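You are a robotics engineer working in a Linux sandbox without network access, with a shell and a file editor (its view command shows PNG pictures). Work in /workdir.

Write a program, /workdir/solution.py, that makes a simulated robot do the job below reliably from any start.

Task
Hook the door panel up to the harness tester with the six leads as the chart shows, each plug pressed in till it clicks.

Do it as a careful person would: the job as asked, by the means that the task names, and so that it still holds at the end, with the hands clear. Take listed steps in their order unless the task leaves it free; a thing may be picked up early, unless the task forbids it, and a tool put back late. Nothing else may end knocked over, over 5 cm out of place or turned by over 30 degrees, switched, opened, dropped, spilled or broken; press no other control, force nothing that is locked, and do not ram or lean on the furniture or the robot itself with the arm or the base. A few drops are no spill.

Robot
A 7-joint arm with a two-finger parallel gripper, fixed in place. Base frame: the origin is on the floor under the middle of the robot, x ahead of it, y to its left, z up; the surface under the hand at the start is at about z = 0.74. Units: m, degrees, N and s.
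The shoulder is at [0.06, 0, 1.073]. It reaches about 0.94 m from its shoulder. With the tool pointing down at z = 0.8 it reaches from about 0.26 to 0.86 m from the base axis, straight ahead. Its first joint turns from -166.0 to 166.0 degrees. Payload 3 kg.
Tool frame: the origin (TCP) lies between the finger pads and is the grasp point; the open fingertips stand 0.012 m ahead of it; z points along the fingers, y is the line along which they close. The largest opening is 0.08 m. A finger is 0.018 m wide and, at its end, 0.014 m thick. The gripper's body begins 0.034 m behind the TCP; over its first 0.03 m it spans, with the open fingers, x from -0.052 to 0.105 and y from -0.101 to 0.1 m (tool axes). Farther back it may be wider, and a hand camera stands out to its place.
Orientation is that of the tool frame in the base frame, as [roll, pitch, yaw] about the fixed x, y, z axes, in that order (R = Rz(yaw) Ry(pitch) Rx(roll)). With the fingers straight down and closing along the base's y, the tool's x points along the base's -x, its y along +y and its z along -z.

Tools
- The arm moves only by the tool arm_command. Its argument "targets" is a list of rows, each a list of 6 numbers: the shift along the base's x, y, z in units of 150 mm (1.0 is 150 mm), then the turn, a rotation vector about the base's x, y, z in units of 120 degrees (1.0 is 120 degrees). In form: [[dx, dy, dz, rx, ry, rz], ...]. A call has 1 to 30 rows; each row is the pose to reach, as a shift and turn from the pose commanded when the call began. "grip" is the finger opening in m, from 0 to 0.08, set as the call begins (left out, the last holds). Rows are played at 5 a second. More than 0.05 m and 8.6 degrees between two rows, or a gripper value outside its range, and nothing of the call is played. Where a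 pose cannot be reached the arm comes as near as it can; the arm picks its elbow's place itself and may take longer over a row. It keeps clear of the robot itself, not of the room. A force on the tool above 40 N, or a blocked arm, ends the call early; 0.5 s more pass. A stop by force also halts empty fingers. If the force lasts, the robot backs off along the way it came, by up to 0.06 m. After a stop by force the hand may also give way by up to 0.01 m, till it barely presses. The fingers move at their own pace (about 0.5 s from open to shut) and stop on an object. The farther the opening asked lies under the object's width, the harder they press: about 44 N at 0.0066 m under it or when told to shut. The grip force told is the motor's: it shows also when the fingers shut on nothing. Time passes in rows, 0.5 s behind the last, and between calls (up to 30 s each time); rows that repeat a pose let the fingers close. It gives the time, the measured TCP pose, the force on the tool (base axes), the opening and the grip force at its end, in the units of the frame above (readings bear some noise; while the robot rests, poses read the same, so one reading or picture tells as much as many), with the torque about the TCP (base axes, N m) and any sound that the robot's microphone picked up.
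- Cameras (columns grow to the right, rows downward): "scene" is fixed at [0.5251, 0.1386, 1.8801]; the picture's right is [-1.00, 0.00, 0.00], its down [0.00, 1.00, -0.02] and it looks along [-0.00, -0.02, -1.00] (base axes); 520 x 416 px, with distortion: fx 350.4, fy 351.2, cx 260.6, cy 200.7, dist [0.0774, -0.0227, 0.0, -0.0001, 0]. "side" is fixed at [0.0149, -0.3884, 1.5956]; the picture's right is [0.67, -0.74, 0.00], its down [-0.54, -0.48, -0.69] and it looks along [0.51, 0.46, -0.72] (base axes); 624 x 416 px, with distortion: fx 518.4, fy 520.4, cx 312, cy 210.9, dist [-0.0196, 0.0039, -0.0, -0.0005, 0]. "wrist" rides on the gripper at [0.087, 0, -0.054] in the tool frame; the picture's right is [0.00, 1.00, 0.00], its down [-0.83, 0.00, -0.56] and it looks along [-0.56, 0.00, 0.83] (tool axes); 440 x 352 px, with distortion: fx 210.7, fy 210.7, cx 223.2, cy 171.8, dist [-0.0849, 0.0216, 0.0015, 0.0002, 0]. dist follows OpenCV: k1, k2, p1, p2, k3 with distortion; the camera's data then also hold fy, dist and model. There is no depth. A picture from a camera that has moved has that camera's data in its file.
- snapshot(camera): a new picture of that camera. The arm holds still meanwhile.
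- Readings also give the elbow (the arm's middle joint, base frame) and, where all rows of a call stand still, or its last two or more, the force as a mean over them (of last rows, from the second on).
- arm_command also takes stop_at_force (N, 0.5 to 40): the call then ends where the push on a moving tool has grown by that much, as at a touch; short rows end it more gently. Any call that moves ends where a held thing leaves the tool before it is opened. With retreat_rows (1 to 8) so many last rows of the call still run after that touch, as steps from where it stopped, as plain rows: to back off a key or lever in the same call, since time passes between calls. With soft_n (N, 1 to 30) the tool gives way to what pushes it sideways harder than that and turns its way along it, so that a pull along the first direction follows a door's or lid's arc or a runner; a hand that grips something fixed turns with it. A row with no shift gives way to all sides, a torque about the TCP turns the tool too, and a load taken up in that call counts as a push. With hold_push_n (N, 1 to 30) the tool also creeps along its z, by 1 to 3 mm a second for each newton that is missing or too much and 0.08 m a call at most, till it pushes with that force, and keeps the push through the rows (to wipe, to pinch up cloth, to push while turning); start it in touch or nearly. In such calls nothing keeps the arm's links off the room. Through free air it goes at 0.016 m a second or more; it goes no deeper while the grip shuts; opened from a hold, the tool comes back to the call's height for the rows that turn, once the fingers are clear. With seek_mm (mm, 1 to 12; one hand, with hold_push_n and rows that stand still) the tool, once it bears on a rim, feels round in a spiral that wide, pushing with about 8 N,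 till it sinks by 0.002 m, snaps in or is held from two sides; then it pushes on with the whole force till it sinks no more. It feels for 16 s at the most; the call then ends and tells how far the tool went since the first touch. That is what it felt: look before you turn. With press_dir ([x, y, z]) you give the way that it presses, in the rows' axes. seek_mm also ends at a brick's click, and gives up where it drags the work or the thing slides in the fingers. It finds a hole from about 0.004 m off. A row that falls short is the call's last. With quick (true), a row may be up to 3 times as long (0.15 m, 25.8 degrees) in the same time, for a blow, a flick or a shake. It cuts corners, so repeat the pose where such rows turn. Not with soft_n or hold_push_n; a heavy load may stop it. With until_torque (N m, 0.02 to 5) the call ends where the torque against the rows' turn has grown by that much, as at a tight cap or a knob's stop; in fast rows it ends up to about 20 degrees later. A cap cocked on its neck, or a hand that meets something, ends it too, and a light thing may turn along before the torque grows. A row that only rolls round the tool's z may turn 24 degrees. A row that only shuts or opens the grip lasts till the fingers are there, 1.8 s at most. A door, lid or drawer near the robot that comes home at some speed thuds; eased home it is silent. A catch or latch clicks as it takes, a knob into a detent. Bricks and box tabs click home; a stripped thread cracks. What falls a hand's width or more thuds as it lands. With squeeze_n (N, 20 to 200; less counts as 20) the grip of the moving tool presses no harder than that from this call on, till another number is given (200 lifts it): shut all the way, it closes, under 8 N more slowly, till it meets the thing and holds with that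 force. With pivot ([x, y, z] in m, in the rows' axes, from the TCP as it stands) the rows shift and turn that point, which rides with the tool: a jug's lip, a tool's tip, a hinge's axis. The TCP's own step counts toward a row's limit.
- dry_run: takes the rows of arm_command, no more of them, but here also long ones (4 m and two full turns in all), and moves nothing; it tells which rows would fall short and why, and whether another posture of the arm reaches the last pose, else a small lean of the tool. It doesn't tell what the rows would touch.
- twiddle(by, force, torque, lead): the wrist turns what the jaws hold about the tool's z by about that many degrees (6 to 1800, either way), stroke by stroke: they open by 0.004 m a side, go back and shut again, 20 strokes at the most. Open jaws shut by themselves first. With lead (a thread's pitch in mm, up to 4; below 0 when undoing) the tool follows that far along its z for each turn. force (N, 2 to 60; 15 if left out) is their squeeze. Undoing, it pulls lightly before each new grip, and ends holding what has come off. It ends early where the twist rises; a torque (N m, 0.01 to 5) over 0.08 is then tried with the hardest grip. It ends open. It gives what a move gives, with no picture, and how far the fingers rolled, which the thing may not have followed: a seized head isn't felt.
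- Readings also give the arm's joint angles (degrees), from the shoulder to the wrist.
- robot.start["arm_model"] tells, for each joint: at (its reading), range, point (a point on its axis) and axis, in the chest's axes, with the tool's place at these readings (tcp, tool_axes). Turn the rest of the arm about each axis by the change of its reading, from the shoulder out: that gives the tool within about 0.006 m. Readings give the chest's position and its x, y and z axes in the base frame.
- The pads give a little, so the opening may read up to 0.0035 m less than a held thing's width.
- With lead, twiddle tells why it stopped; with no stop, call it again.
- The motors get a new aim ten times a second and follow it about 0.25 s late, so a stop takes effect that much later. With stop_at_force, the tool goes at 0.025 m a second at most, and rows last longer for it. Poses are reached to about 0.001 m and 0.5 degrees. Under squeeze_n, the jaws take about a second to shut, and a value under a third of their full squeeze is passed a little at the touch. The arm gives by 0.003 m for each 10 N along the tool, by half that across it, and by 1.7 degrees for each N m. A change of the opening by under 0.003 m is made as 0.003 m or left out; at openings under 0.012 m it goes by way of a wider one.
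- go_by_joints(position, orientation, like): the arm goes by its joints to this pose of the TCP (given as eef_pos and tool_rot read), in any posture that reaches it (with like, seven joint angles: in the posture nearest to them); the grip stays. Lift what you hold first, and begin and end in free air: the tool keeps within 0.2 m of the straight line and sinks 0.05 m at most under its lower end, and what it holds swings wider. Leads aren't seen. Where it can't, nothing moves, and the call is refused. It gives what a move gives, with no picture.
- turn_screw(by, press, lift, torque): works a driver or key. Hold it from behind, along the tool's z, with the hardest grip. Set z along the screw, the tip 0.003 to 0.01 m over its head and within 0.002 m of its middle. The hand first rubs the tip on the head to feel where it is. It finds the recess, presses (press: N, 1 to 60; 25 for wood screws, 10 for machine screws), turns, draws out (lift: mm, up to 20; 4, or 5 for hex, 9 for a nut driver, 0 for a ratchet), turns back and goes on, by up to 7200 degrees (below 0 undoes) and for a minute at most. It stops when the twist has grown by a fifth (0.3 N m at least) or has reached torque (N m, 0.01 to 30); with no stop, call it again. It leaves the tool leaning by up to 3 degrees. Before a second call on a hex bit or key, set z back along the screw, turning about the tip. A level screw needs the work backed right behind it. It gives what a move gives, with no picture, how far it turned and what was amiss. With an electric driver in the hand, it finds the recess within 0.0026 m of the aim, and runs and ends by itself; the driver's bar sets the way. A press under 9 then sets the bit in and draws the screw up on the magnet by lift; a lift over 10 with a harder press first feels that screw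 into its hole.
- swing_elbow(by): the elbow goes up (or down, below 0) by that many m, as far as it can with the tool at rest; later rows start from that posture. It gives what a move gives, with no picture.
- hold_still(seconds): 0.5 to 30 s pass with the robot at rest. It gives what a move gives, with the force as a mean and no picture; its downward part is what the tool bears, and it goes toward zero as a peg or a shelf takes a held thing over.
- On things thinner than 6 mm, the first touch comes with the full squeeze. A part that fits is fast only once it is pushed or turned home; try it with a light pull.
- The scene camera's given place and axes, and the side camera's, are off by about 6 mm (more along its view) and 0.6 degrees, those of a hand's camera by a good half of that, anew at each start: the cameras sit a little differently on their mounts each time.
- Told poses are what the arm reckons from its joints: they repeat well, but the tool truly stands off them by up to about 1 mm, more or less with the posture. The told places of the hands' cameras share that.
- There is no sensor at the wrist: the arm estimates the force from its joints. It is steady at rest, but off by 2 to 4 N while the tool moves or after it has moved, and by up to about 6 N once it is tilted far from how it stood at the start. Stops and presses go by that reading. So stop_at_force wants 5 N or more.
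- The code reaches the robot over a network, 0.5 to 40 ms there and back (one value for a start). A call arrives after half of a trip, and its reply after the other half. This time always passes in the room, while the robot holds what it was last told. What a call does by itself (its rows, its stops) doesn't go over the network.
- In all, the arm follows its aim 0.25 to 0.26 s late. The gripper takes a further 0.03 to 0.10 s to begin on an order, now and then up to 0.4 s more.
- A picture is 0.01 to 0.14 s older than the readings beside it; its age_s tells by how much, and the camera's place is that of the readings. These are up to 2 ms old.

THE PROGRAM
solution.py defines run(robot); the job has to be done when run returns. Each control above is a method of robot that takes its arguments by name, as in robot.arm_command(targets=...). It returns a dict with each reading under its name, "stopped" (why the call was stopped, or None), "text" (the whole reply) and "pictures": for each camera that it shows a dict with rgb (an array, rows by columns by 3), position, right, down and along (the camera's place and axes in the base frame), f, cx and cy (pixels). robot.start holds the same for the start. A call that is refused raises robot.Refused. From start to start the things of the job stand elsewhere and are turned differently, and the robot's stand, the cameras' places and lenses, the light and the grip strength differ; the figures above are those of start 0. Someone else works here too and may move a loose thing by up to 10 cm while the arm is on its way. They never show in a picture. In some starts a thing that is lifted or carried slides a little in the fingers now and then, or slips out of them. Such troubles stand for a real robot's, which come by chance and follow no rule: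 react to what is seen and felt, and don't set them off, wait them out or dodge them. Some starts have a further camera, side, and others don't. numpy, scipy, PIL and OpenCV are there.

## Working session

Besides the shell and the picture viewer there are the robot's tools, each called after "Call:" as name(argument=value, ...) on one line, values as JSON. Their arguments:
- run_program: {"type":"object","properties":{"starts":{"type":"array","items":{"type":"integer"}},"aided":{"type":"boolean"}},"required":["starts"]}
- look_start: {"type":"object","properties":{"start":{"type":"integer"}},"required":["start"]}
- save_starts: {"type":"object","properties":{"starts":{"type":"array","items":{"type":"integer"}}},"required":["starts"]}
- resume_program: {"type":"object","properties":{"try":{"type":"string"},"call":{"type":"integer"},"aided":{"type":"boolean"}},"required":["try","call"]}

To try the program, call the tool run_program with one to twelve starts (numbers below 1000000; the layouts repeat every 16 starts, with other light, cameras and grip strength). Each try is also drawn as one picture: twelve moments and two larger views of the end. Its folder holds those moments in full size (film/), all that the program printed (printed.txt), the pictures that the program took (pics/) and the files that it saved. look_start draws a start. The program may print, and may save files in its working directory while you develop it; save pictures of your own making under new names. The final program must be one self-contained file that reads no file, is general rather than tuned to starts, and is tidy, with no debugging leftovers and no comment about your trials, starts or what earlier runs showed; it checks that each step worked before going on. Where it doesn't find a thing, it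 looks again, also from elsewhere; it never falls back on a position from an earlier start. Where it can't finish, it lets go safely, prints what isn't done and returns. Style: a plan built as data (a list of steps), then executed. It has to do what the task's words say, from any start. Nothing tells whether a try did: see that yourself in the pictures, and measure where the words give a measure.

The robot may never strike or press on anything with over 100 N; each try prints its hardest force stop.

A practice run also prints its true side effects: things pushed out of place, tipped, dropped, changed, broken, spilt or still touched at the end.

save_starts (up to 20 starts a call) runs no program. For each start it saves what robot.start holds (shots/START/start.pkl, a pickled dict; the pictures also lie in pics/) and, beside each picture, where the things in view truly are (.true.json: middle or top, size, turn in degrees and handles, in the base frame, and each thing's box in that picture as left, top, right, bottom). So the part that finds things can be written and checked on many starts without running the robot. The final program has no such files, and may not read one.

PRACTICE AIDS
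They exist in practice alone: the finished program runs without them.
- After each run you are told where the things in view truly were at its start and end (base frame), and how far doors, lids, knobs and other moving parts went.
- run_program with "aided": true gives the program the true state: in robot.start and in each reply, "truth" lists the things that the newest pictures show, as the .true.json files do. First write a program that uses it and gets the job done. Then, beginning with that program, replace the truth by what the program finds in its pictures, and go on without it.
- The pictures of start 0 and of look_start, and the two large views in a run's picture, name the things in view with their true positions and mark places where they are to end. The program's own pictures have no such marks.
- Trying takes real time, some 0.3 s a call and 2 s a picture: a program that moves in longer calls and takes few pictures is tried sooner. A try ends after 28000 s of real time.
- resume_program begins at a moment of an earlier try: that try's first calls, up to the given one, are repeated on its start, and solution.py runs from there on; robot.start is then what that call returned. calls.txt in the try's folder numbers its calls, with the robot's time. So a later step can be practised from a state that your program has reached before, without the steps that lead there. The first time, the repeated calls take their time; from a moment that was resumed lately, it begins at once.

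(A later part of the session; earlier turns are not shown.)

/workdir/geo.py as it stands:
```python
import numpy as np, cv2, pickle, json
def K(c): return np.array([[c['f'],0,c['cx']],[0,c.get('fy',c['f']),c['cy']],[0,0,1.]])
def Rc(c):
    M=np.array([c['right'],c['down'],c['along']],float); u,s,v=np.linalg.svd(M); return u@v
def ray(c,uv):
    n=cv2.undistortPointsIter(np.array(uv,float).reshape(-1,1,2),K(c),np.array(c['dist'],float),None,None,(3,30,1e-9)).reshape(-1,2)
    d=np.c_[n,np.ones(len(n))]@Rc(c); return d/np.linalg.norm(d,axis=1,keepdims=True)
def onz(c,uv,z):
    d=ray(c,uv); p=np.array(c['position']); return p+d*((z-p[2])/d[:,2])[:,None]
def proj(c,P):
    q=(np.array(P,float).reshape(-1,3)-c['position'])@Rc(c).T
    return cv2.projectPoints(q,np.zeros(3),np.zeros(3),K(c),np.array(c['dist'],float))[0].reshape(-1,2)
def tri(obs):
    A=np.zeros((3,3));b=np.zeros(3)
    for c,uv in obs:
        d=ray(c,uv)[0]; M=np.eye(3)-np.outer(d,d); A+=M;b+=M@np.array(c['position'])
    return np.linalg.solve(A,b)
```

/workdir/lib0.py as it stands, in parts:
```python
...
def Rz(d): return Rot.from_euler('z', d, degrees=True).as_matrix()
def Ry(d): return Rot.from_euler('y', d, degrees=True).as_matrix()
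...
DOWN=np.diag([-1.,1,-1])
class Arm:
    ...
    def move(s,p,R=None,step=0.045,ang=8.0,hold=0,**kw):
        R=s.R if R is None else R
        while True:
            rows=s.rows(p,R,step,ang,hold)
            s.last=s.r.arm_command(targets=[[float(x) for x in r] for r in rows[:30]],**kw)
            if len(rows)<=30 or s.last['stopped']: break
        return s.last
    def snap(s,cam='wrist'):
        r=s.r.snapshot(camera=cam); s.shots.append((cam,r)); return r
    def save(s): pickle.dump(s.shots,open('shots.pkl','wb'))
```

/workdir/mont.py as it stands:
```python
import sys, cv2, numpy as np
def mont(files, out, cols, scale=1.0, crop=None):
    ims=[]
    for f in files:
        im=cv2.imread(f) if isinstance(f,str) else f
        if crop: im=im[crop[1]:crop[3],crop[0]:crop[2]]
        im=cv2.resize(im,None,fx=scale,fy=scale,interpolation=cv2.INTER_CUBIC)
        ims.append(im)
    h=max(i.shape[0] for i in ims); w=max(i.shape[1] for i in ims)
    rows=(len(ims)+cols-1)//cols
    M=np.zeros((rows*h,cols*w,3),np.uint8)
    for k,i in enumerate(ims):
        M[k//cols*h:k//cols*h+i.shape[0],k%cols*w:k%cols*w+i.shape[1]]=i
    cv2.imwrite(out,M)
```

```bash
cd /workdir; cat runs/004_start0/printed.txt | head -15; ls runs/004_start0/pics; python3 -c "
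from mont import *
import glob
f=sorted(glob.glob('runs/004_start0/pics/*side.png'))
mont(f[1:],'v/a.png',3,1.0)
"
```

```text
tester [0.5999, 0.1404, 0.8132] [179.8, 0.2, 172.9] [-0.1, 0.5, -0.1] [-0.06, 0.02, 0.06] stopped in row 7: th [30.8, 27.6, -15.2, 124.9, 14.7, 28.9, 11.5]
panel [0.4727, 0.1511, 0.7869] [-180.0, -0.2, 173.5] [-0.2, 1.0, 0.5] [-0.06, -0.14, 0.1] stopped in row 8: th [34.5, 19.1, -11.5, 147.1, 15.0, 14.9, 15.6]
comp1 [0.4342, 0.2963, 0.8067] [-179.7, 0.2, 173.4] [1.1, 0.5, 0.5] [0.15, 0.03, 0.2] stopped in row 8: th [47.5, 18.9, -8.0, 141.1, 6.5, 20.4, 40.5]
comp2 [0.4281, 0.2404, 0.803] [180.0, -0.1, 173.5] [0.9, 1.4, 0.7] [-0.14, 0.21, 0.18] stopped in row 9: th [43.1, 15.8, -8.4, 147.9, 8.1, 16.6, 33.8]
comp3 [0.4208, 0.1846, 0.7988] [-179.9, 0.0, 173.1] [1.2, 0.5, -1.6] [-0.04, 0.02, 0.13] stopped in row 10: t [38.8, 13.4, -9.5, 153.9, 9.4, 13.1, 27.3]
comp4 [0.415, 0.1296, 0.7949] [-179.9, 0.0, 173.1] [-0.6, 1.5, 0.5] [-0.14, -0.09, 0.11] stopped in row 11: t [34.2, 11.8, -11.1, 158.5, 12.2, 10.2, 18.2]
comp5 [0.4088, 0.0734, 0.7988] [-180.0, -0.2, 172.8] [0.4, 1.4, -1.0] [-0.04, 0.04, 0.06] stopped in row 10: t [31.3, 9.2, -15.5, 162.2, 15.7, 9.5, 7.8]
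comp6 [0.4017, 0.0176, 0.7987] [180.0, 0.3, 173.3] [-1.7, 0.7, 2.8] [0.08, 0.03, 0.16] stopped in row 10: t [27.8, 8.2, -19.4, 164.7, 20.1, 7.8, -4.7]
A35 P1 [0.4918, 0.2879, 0.7897] [-180.0, 35.0, 173.1] [2.0, -0.1, 0.8] [0.03, 0.14, 0.05] stopped in row 15: t [94.0, 48.0, -58.7, 140.0, -42.9, -14.0, 104.1]
A35 P3 [0.4778, 0.1781, 0.7898] [-179.9, 34.9, 173.2] [1.4, 0.8, 0.0] [-0.05, 0.03, 0.13] stopped in row 15: t [90.3, 50.7, -60.8, 154.2, -27.6, -30.9, 84.0]
A35 P6 [0.4602, 0.0112, 0.8682] [-179.8, 34.2, 173.1] [1.8, -0.6, 0.8] [0.12, 0.12, 0.19]  [55.6, 12.5, -50.3, 171.4, -1.2, -32.6, 16.9]
A45 P1 [0.4911, 0.2896, 0.8067] [180.0, 44.6, 173.3] [-0.4, -0.9, 2.9] [0.06, 0.2, 0.23] stopped in row 11: t [91.6, 46.3, -36.2, 139.6, 53.7, -21.7, 20.8]
A45 P3 [0.4777, 0.178, 0.8298] [-179.7, 44.8, 173.4] [0.5, -0.1, 2.3] [0.07, 0.05, 0.18]  [96.3, 46.7, -57.2, 159.9, 3.2, -32.6, 61.1]
A45 P6 [0.4589, 0.0928, 0.8545] [-174.7, 42.2, 172.3] [0.3, 0.5, 0.2] [0.1, 0.01, 0.09]  [94.2, 38.0, -64.2, 168.8, 3.2, -32.6, 50.2]
B45 P1 [0.4938, 0.2686, 0.7932] [177.8, -39.6, 1.2] [0.4, -0.9, 1.5] [0.05, 0.09, 0.11] stopped in row 28: t [99.3, 54.1, -49.2, 124.2, 144.3, 0.7, 105.3]
000_scene.json
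000_scene.png
000_side.json
000_side.png
000_wrist.json
000_wrist.png
058_side.json
058_side.png
094_side.json
094_side.png
134_side.json
134_side.png
149_side.json
149_side.png
164_side.json
164_side.png
194_side.json
194_side.png
```

View /workdir/v/a.png

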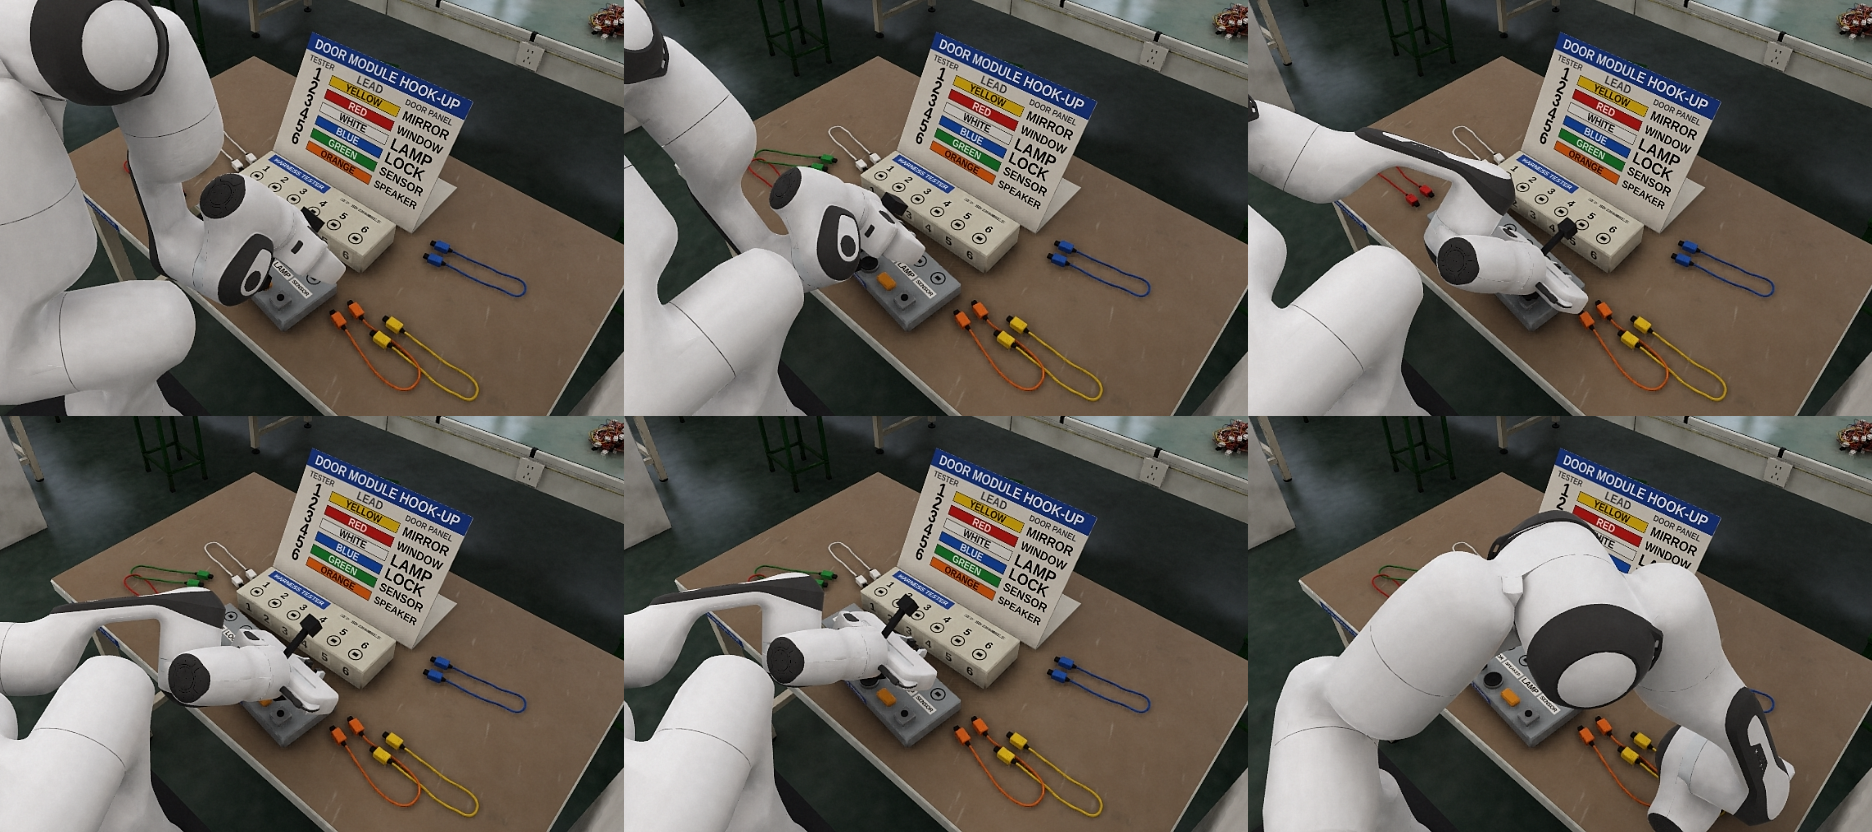

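```bash
cd /workdir; python3 - <<'E'
from geo import *
S=[r['pictures']['wrist'] for c,r in pickle.load(open('runs/002_start0/shots.pkl','rb'))]
def Z(i,z,*o): return onz(S[i],[((x%880)/2-0.25,(y%704)/2-0.25) for x,y in o],z).round(4)
print(Z(0,0.8,(275,381),(643,376),(226,343),(691,339),(232,490),(686,486)))
print(Z(0,0.774,(296,235),(639,279),(267,97),(700,155),(248,261),(680,315)))
print(Z(0,0.74,(340,513),(560,513),(0,70),(440,58),(870,78)))
E
cat lib0.py > solution.py; cat >> solution.py <<'E'
def run(robot):
    a=Arm(robot)
    def show(n):
        r=a.last; print(n,r['eef_pos'],r['tool_rot'],r['contact_force'],r['torque'],r['opening'],r['finger_force'],(r['stopped'] or '')[:60],r.get('sound'))
    def pics(): a.snap('wrist'); a.snap('side')
    R0=Rz(90)@DOWN; R=Rz(90)@Ry(45)@DOWN
    G=np.array([0.451,0.417+0.004,0.7565])
    a.move(G+[0,0,0.15],R0,grip=0.03)
    a.move(G+[0,0,0.05],R)
    a.move(G,R,step=0.02,hold=2); show('down'); pics()
    a.move(G,R,hold=4,grip=0.0,squeeze_n=20); show('grip'); pics()
    a.move(G+[0,0,0.08],R,step=0.02); show('lift'); pics()
    a.move([0.62,0.345,0.85],R0,step=0.02,ang=5); show('upright'); pics()
    a.move([0.62,0.345,0.814],R0,step=0.02); show('low'); pics()
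    a.move([0.62,0.31,0.814],R0,step=0.003,stop_at_force=5); show('touch'); pics()
    p=a.p
    for k in range(1,5):
        a.move(p+[0,-0.004*k,0.001*k],R0,step=0.002,hold=1); show('push%d'%k); a.snap()
    a.move(a.p+[0,0.01,0.03],R0); show('off'); pics()
    print(a.last['text']); a.snap('scene')
    a.save()
E
```

```text
[[ 0.5784  0.0024  0.8   ]
 [ 0.5738  0.279   0.8   ]
 [ 0.55   -0.0345  0.8   ]
 [ 0.5456  0.3157  0.8   ]
 [ 0.6641 -0.0351  0.8   ]
 [ 0.6609  0.3187  0.8   ]]
[[ 0.466   0.011   0.774 ]
 [ 0.499   0.2855  0.774 ]
 [ 0.356  -0.0127  0.774 ]
 [ 0.3977  0.3352  0.774 ]
 [ 0.4862 -0.0283  0.774 ]
 [ 0.5275  0.3212  0.774 ]]
[[ 0.7108  0.0337  0.74  ]
 [ 0.7107  0.2364  0.74  ]
 [ 0.3072 -0.2735  0.74  ]
 [ 0.3059  0.1241  0.74  ]
 [ 0.3076  0.5181  0.74  ]]
```

Call:
run_program(starts=[0], aided=true)

```text
start 0: the program ran to its end; ended at 21 s after 32 calls; force stops 0; side effects: hk red lead b is still touched; picture: runs/005_start0/film.png
truly, at the start (base frame, m): red lead middle [0.434, 0.527, 0.745]; red plug middle [0.411, 0.418, 0.747], turned 69.0 degrees; red plug middle [0.451, 0.417, 0.747], turned -1.0 degrees; green lead middle [0.494, 0.555, 0.744]; green plug middle [0.529, 0.455, 0.747], turned -42.0 degrees; green plug middle [0.566, 0.462, 0.747], turned 117.0 degrees; white lead middle [0.645, 0.486, 0.743]; white plug middle [0.603, 0.382, 0.747], turned -175.0 degrees; white plug middle [0.642, 0.374, 0.747], turned -60.0 degrees; yellow lead middle [0.483, -0.266, 0.743]; yellow plug middle [0.46, -0.156, 0.747], turned 95.0 degrees; yellow plug middle [0.5, -0.155, 0.747], turned -156.0 degrees; orange lead middle [0.439, -0.184, 0.744]; orange plug middle [0.439, -0.072, 0.747], turned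 70.0 degrees; orange plug middle [0.478, -0.083, 0.747], turned 105.0 degrees; blue lead middle [0.723, -0.231, 0.743]
truly, at the end (base frame, m): red lead middle [0.527, 0.363, 0.854]; red plug middle [0.431, 0.381, 0.75], turned -22.0 degrees; red plug middle [0.619, 0.335, 0.837], turned -91.0 degrees; green lead middle [0.515, 0.396, 0.834]; green plug middle [0.555, 0.43, 0.76], turned 99.0 degrees; green plug middle [0.573, 0.455, 0.753], turned 115.0 degrees; white lead middle [0.645, 0.486, 0.743]; white plug middle [0.603, 0.382, 0.747], turned -175.0 degrees; white plug middle [0.642, 0.374, 0.747], turned -60.0 degrees; yellow lead middle [0.483, -0.266, 0.743]; yellow plug middle [0.46, -0.156, 0.747], turned 95.0 degrees; yellow plug middle [0.5, -0.155, 0.747], turned -156.0 degrees; orange lead middle [0.439, -0.184, 0.744]; orange plug middle [0.439, -0.072, 0.747], turned 70.0 degrees; orange plug middle [0.478, -0.083, 0.747], turned 105.0 degrees; blue lead middle [0.723, -0.231, 0.743]
down [0.4515, 0.4218, 0.7574] [179.2, -45.0, -89.3] [0.3, -1.2, 3.6] [0.12, 0.06, 0.09] 0.03 0.0  None
grip [0.4512, 0.4209, 0.7565] [-179.7, -44.7, -90.4] [0.7, -0.5, 2.5] [0.1, 0.0, 0.08] 0.0177 17.4  None
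lift [0.45, 0.42, 0.8348] [-179.6, -45.3, -90.3] [-0.1, -2.8, -1.4] [0.07, 0.11, 0.03] 0.0177 16.9  None
upright [0.62, 0.3457, 0.85] [179.9, 0.1, -89.7] [-0.8, 0.2, -0.3] [0.05, -0.15, 0.03] 0.0176 17.2  None
low [0.6202, 0.3452, 0.8147] [180.0, 0.0, -90.2] [-0.2, 0.4, -0.4] [0.13, -0.1, 0.2] 0.0176 16.7  None
touch [0.6196, 0.3332, 0.8142] [179.9, 0.0, -90.2] [-0.7, 1.7, 0.8] [0.03, -0.04, 0.0] 0.0176 17.0 stopped in row 6: the force on the tool changed by as much a None
push1 [0.6197, 0.3323, 0.8152] [179.9, 0.2, -89.9] [-1.2, 7.7, 0.0] [0.08, 0.02, 0.01] 0.0177 16.9  None
push2 [0.62, 0.3261, 0.818] [180.0, 0.3, -89.9] [-0.2, 9.3, 1.8] [0.08, 0.28, -0.05] 0.0178 18.0  None
push3 [0.6196, 0.3212, 0.818] [-179.7, -0.1, -89.7] [1.1, 8.1, 1.3] [0.14, 0.24, 0.07] 0.0178 17.9  None
push4 [0.6198, 0.3169, 0.8178] [-180.0, -0.2, -90.0] [-0.2, 8.0, 1.1] [0.04, 0.1, 0.1] 0.0177 17.4  None
off [0.6194, 0.3233, 0.8455] [180.0, -0.3, -90.5] [0.2, 0.0, 0.2] [0.06, -0.03, 0.05] 0.0177 16.9  None
clock: 21.2
eef_pos: [0.6194, 0.3233, 0.8455]
tool_rot: [180.0, -0.3, -90.5]
contact_force: [0.2, 0.0, 0.2]
torque: [0.06, -0.03, 0.05]
opening: 0.0177
finger_force: 16.9
joint angles: [28.5, 34.0, 1.6, 105.2, -1.8, 41.1, -58.3]
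elbow: [0.274, 0.1189, 1.2889]
joints allow a turn about the tool's z of: [210.0, -180.0]
chest position: [0.0001, 0.0002, 1.0729]
chest axes: [[1.0, 0.0, 0.0], [0.0, 1.0, 0.0], [0.0, 0.0, 1.0]]
```

```bash
cd /workdir; cat > last.py <<'E'
import sys,glob
from mont import *
# usage: last.py run cam cols scale [from to] [crop]
run,cam,cols,sc=sys.argv[1],sys.argv[2],int(sys.argv[3]),float(sys.argv[4])
d=sorted(glob.glob(f'runs/{run}*'))[0]
f=sorted(glob.glob(d+f'/pics/*{cam}.png'))[1:]
if len(sys.argv)>6: f=f[int(sys.argv[5]):int(sys.argv[6])]
crop=tuple(map(int,sys.argv[7].split(','))) if len(sys.argv)>7 else None
ims=[]
for x in f:
    im=cv2.imread(x)
    if crop: im=im[crop[1]:crop[3],crop[0]:crop[2]].copy()
    cv2.putText(im,x.split('/')[-1].split('_')[0],(3,12),0,0.45,(0,255,255),1); ims.append(im)
mont(ims,f'v/{cam}.png',cols,sc); print(len(f))
E
python3 last.py 005 wrist 4 1; python3 last.py 005 side 3 2.2 1 7 80,60,360,260
```

```text
11
6
```

View /workdir/v/wrist.png

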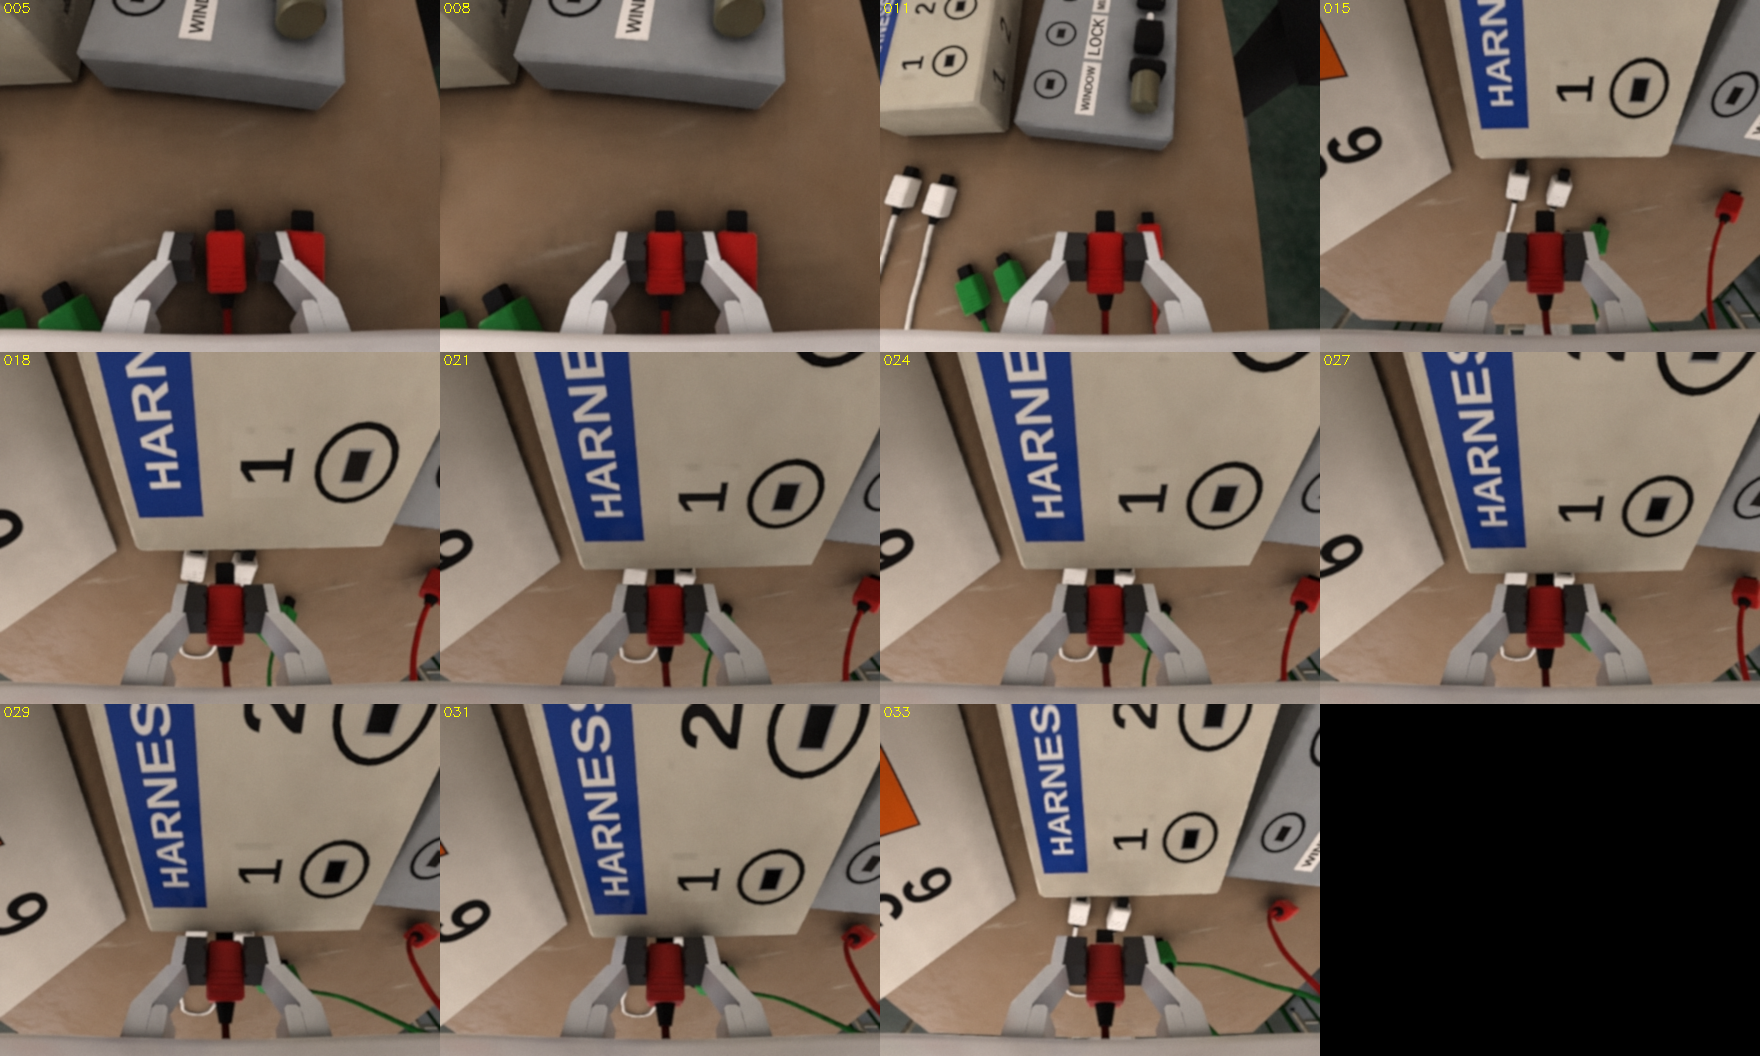

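View /workdir/v/side.png

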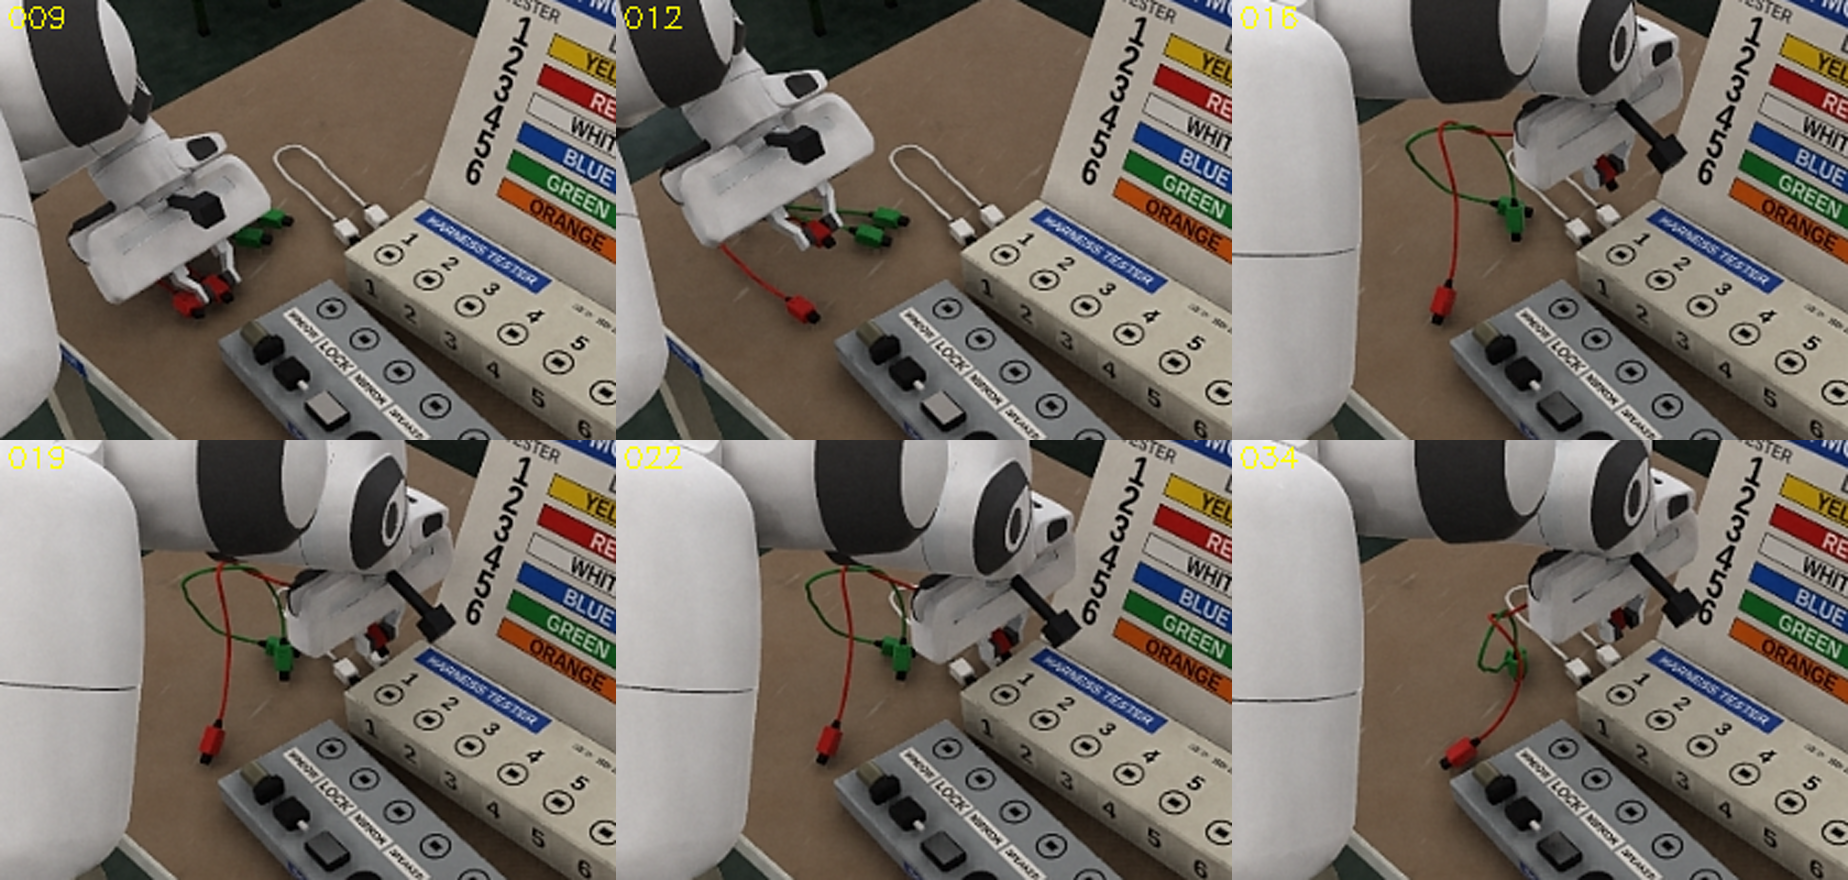

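```bash
cd /workdir; cat lib0.py > solution.py; cat >> solution.py <<'E'
def run(robot):
    a=Arm(robot)
    def show(n):
        r=a.last; print(n,r['eef_pos'],r['tool_rot'],r['contact_force'],r['torque'],r['opening'],r['finger_force'],(r['stopped'] or '')[:60],r.get('sound'))
    def pics(): a.snap('wrist'); a.snap('side')
    yaw=78
    R0=Rz(yaw)@DOWN; R=Rz(yaw)@Ry(45)@DOWN
    G=np.array([0.603+0.001,0.382+0.004,0.7565])
    a.move(G+[0,0,0.15],R0,grip=0.03)
    a.move(G+[0,0,0.05],R)
    a.move(G,R,step=0.02,hold=2); show('down'); 
    a.move(G,R,hold=4,grip=0.0,squeeze_n=20); show('grip'); pics()
    for z in (0.1,0.2,0.3,0.4):
        a.move([0.55,0.4,0.757+z],R,step=0.02,hold=5); show('lift'); a.snap('side')
    a.move([0.55,0.4,1.15],R0,step=0.02,ang=5,hold=5); show('upright'); pics()
    a.move([0.55,0.4,1.1],Rz(yaw)@Ry(-45)@DOWN,step=0.02,ang=5,hold=5); show('plug vertical'); pics()
    a.move([0.55,0.3,1.05],Rz(0)@Ry(-45)@DOWN,step=0.02,ang=5,hold=5); show('plug vertical'); pics()
    a.move([0.55,0.2,0.95],Rz(0)@Ry(-45)@DOWN,step=0.02,ang=5,hold=5); show('plug vertical'); pics()
    a.move([0.57,0.168,0.86],Rz(0)@Ry(-45)@DOWN,step=0.02,ang=5,hold=5); show('plug vertical'); pics()
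    print(a.last['text']); a.snap('scene')
    a.save()
E
```

```text
(no output)
```

Call:
run_program(starts=[0], aided=true)

```text
start 0: the program ran to its end; ended at 38 s after 30 calls; force stops 0; side effects: hk white lead a is still touched; picture: runs/006_start0/film.png
truly, at the start (base frame, m): red lead middle [0.434, 0.527, 0.745]; red plug middle [0.411, 0.418, 0.747], turned 69.0 degrees; red plug middle [0.451, 0.417, 0.747], turned -1.0 degrees; green lead middle [0.494, 0.555, 0.744]; green plug middle [0.529, 0.455, 0.747], turned -42.0 degrees; green plug middle [0.566, 0.462, 0.747], turned 117.0 degrees; white lead middle [0.645, 0.486, 0.743]; white plug middle [0.603, 0.382, 0.747], turned -175.0 degrees; white plug middle [0.642, 0.374, 0.747], turned -60.0 degrees; yellow lead middle [0.483, -0.266, 0.743]; yellow plug middle [0.46, -0.156, 0.747], turned 95.0 degrees; yellow plug middle [0.5, -0.155, 0.747], turned -156.0 degrees; orange lead middle [0.439, -0.184, 0.744]; orange plug middle [0.439, -0.072, 0.747], turned 70.0 degrees; orange plug middle [0.478, -0.083, 0.747], turned 105.0 degrees; blue lead middle [0.723, -0.231, 0.743]
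truly, at the end (base frame, m): red lead middle [0.434, 0.527, 0.745]; red plug middle [0.411, 0.418, 0.747], turned 70.0 degrees; red plug middle [0.451, 0.417, 0.747], turned 3.0 degrees; green lead middle [0.494, 0.555, 0.744]; green plug middle [0.529, 0.455, 0.748], turned -58.0 degrees; green plug middle [0.565, 0.463, 0.747], turned 106.0 degrees; white lead middle [0.653, 0.252, 0.866]; white plug middle [0.577, 0.168, 0.857], turned -180.0 degrees; white plug middle [0.61, 0.336, 0.756], turned -51.0 degrees; yellow lead middle [0.483, -0.266, 0.743]; yellow plug middle [0.46, -0.156, 0.747], turned 95.0 degrees; yellow plug middle [0.5, -0.155, 0.747], turned -156.0 degrees; orange lead middle [0.439, -0.184, 0.744]; orange plug middle [0.439, -0.072, 0.747], turned 70.0 degrees; orange plug middle [0.478, -0.083, 0.747], turned 105.0 degrees; blue lead middle [0.723, -0.231, 0.743]
down [0.604, 0.3848, 0.7568] [180.0, -44.8, -101.9] [-0.1, -2.1, -1.0] [0.04, 0.0, 0.1] 0.03 0.0  None
grip [0.6023, 0.3855, 0.7566] [-179.7, -45.4, -102.1] [-0.4, -2.0, -0.9] [0.09, -0.02, 0.0] 0.0176 17.6  None
lift [0.5519, 0.4014, 0.8563] [179.9, -44.9, -102.0] [0.1, -2.2, -2.3] [0.04, 0.05, -0.06] 0.0176 17.4  None
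lift [0.5503, 0.4, 0.957] [179.9, -44.9, -102.0] [-0.7, -1.4, -1.6] [0.06, -0.1, 0.06] 0.0176 17.5  None
lift [0.5501, 0.4005, 1.0575] [179.9, -44.9, -102.0] [-2.0, -1.7, -1.5] [0.09, -0.17, 0.1] 0.0176 17.8  None
lift [0.5487, 0.3985, 1.1161] [179.9, -45.0, -101.9] [0.3, -1.0, -1.1] [0.14, 0.07, -0.03] 0.0176 17.2  None
upright [0.5501, 0.3998, 1.1501] [179.9, -0.3, -102.0] [-0.7, 1.4, -0.4] [-0.21, -0.11, -0.02] 0.0176 17.2  None
plug vertical [0.55, 0.3997, 1.1] [-179.9, 45.0, -102.3] [-0.3, 3.1, 0.0] [-0.26, -0.09, -0.01] 0.0176 17.5  None
plug vertical [0.5499, 0.3003, 1.05] [179.7, 45.2, -179.9] [0.1, 0.9, 1.3] [-0.12, 0.09, 0.1] 0.0176 17.0  None
plug vertical [0.55, 0.2001, 0.9499] [-179.8, 45.1, -179.8] [0.5, 0.7, 1.6] [-0.05, 0.23, 0.2] 0.0176 17.3  None
plug vertical [0.5699, 0.168, 0.8605] [-179.8, 45.0, -179.8] [-0.8, 1.4, 1.4] [-0.01, 0.03, 0.09] 0.0176 17.2  None
clock: 37.9
eef_pos: [0.5699, 0.168, 0.8605]
tool_rot: [-179.8, 45.0, -179.8]
contact_force: [-0.8, 1.4, 1.4]
mean force: [-0.46, 1.16, 1.42]
torque: [-0.01, 0.03, 0.09]
opening: 0.0176
finger_force: 17.2
joint angles: [-103.8, -40.1, 125.3, 148.5, -8.4, -33.1, 48.6]
elbow: [0.183, 0.2171, 1.2841]
joints allow a turn about the tool's z of: [100.0, -260.0]
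chest position: [0.0001, 0.0002, 1.0729]
chest axes: [[1.0, 0.0, 0.0], [0.0, 1.0, 0.0], [0.0, 0.0, 1.0]]
```

```bash
cd /workdir; python3 last.py 006 side 4 1.3 0 12 0,0,380,300
```

```text
10
```

View /workdir/v/side.png

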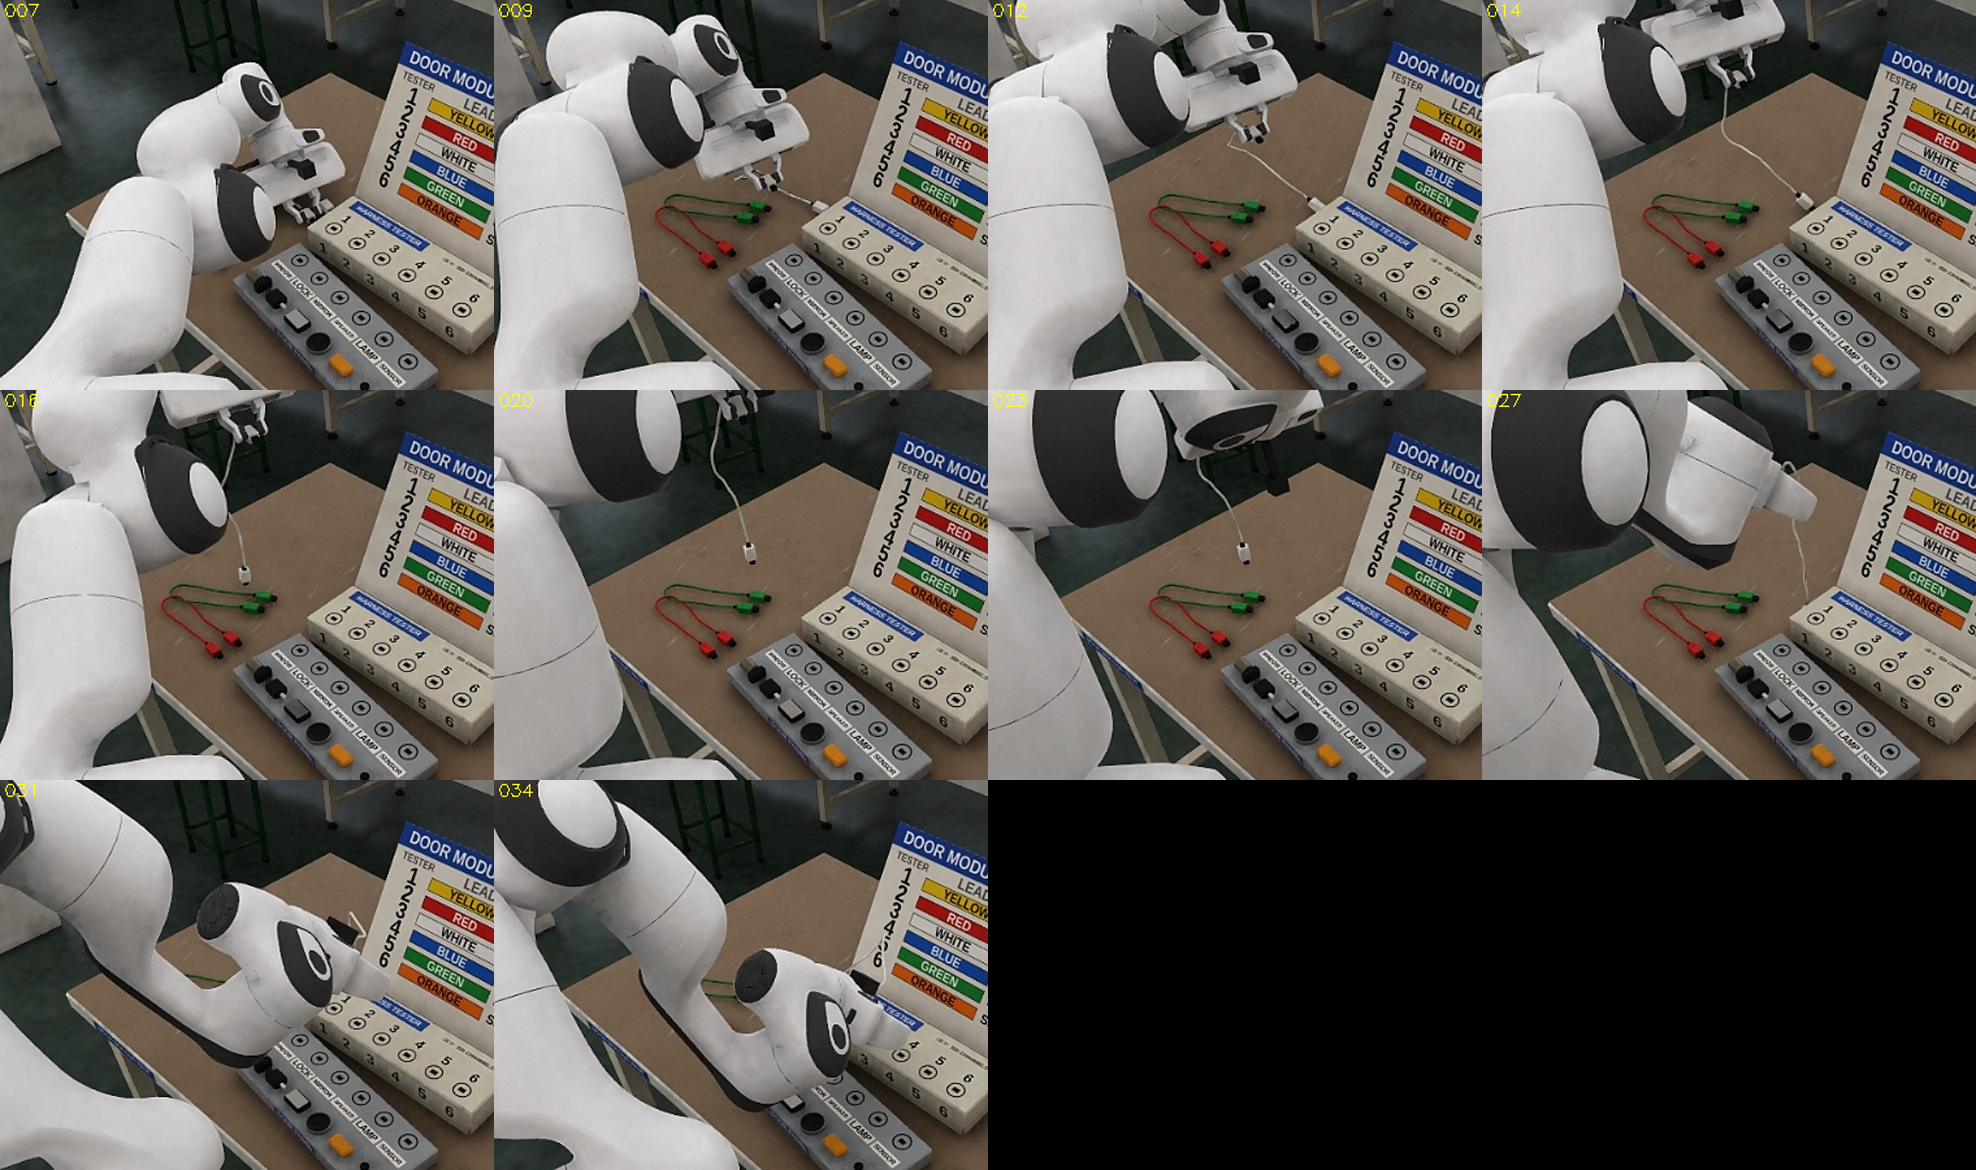

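View /workdir/runs/006_start0/film.png

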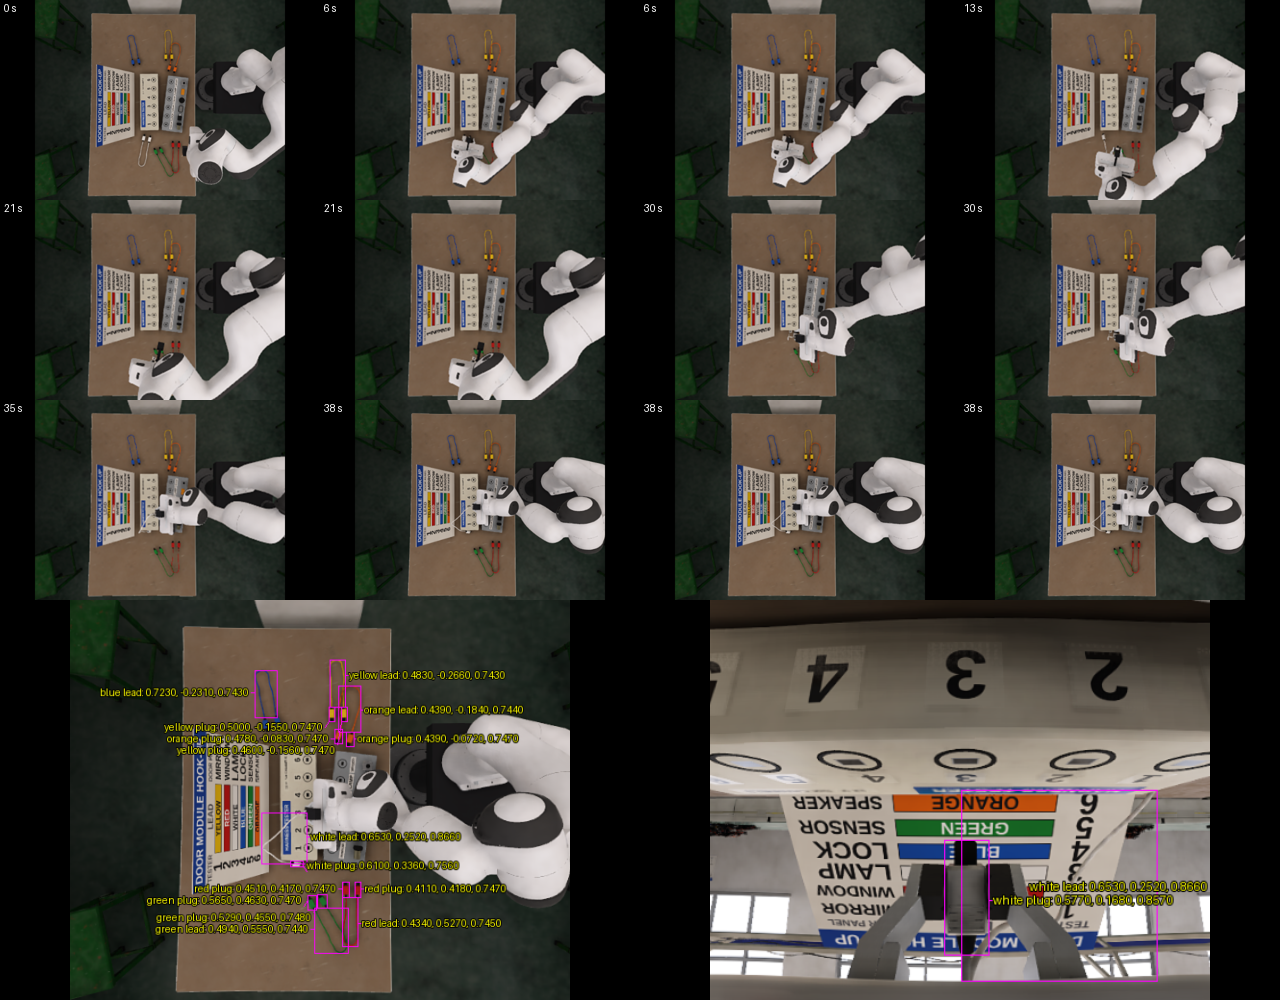

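```bash
cd /workdir; python3 - <<'E'
from geo import *
from mont import *
# top views of every layout, rectified on the table plane
ims=[]
for s in range(16):
    d=pickle.load(open(f'shots/{s}/start.pkl','rb'))
    T={}
    for c in ['scene','side','wrist']:
        for t in json.load(open(f'shots/{s}/pics/000_{c}.true.json'))['things']:
            if 'plug' in t['name']: T[tuple(t['centre'])]=t['name']
    L=np.mean([k for k,v in T.items() if v[0] in 'rgw'],0)[:2]; R=np.mean([k for k,v in T.items() if v[0] in 'yo'],0)[:2]
    c=(L+R)/2; u=(R-L)/np.linalg.norm(R-L); n=np.array([-u[1],u[0]])
    X,Y=np.meshgrid(np.arange(-0.55,0.55,0.0012),np.arange(0.3,-0.2,-0.0012))
    P=c+X[...,None]*u+Y[...,None]*n
    cam=d['pictures']['side' if s in(3,7,9,11,12,15) else 'scene']
    uv=proj(cam,np.dstack([P,np.full(X.shape,0.745)])).reshape(*X.shape,2).astype(np.float32)
    im=cv2.remap(cam['rgb'][...,::-1],uv[...,0],uv[...,1],cv2.INTER_CUBIC)
    cv2.putText(im,f'{s} base({-c@u:.2f},{-c@n:.2f})',(5,20),0,0.7,(0,255,255),2)
    ims.append(im)
mont(ims[:8],'v/a.png',2,1.0); mont(ims[8:],'v/b.png',2,1.0)
E
```

```text
(no output)
```

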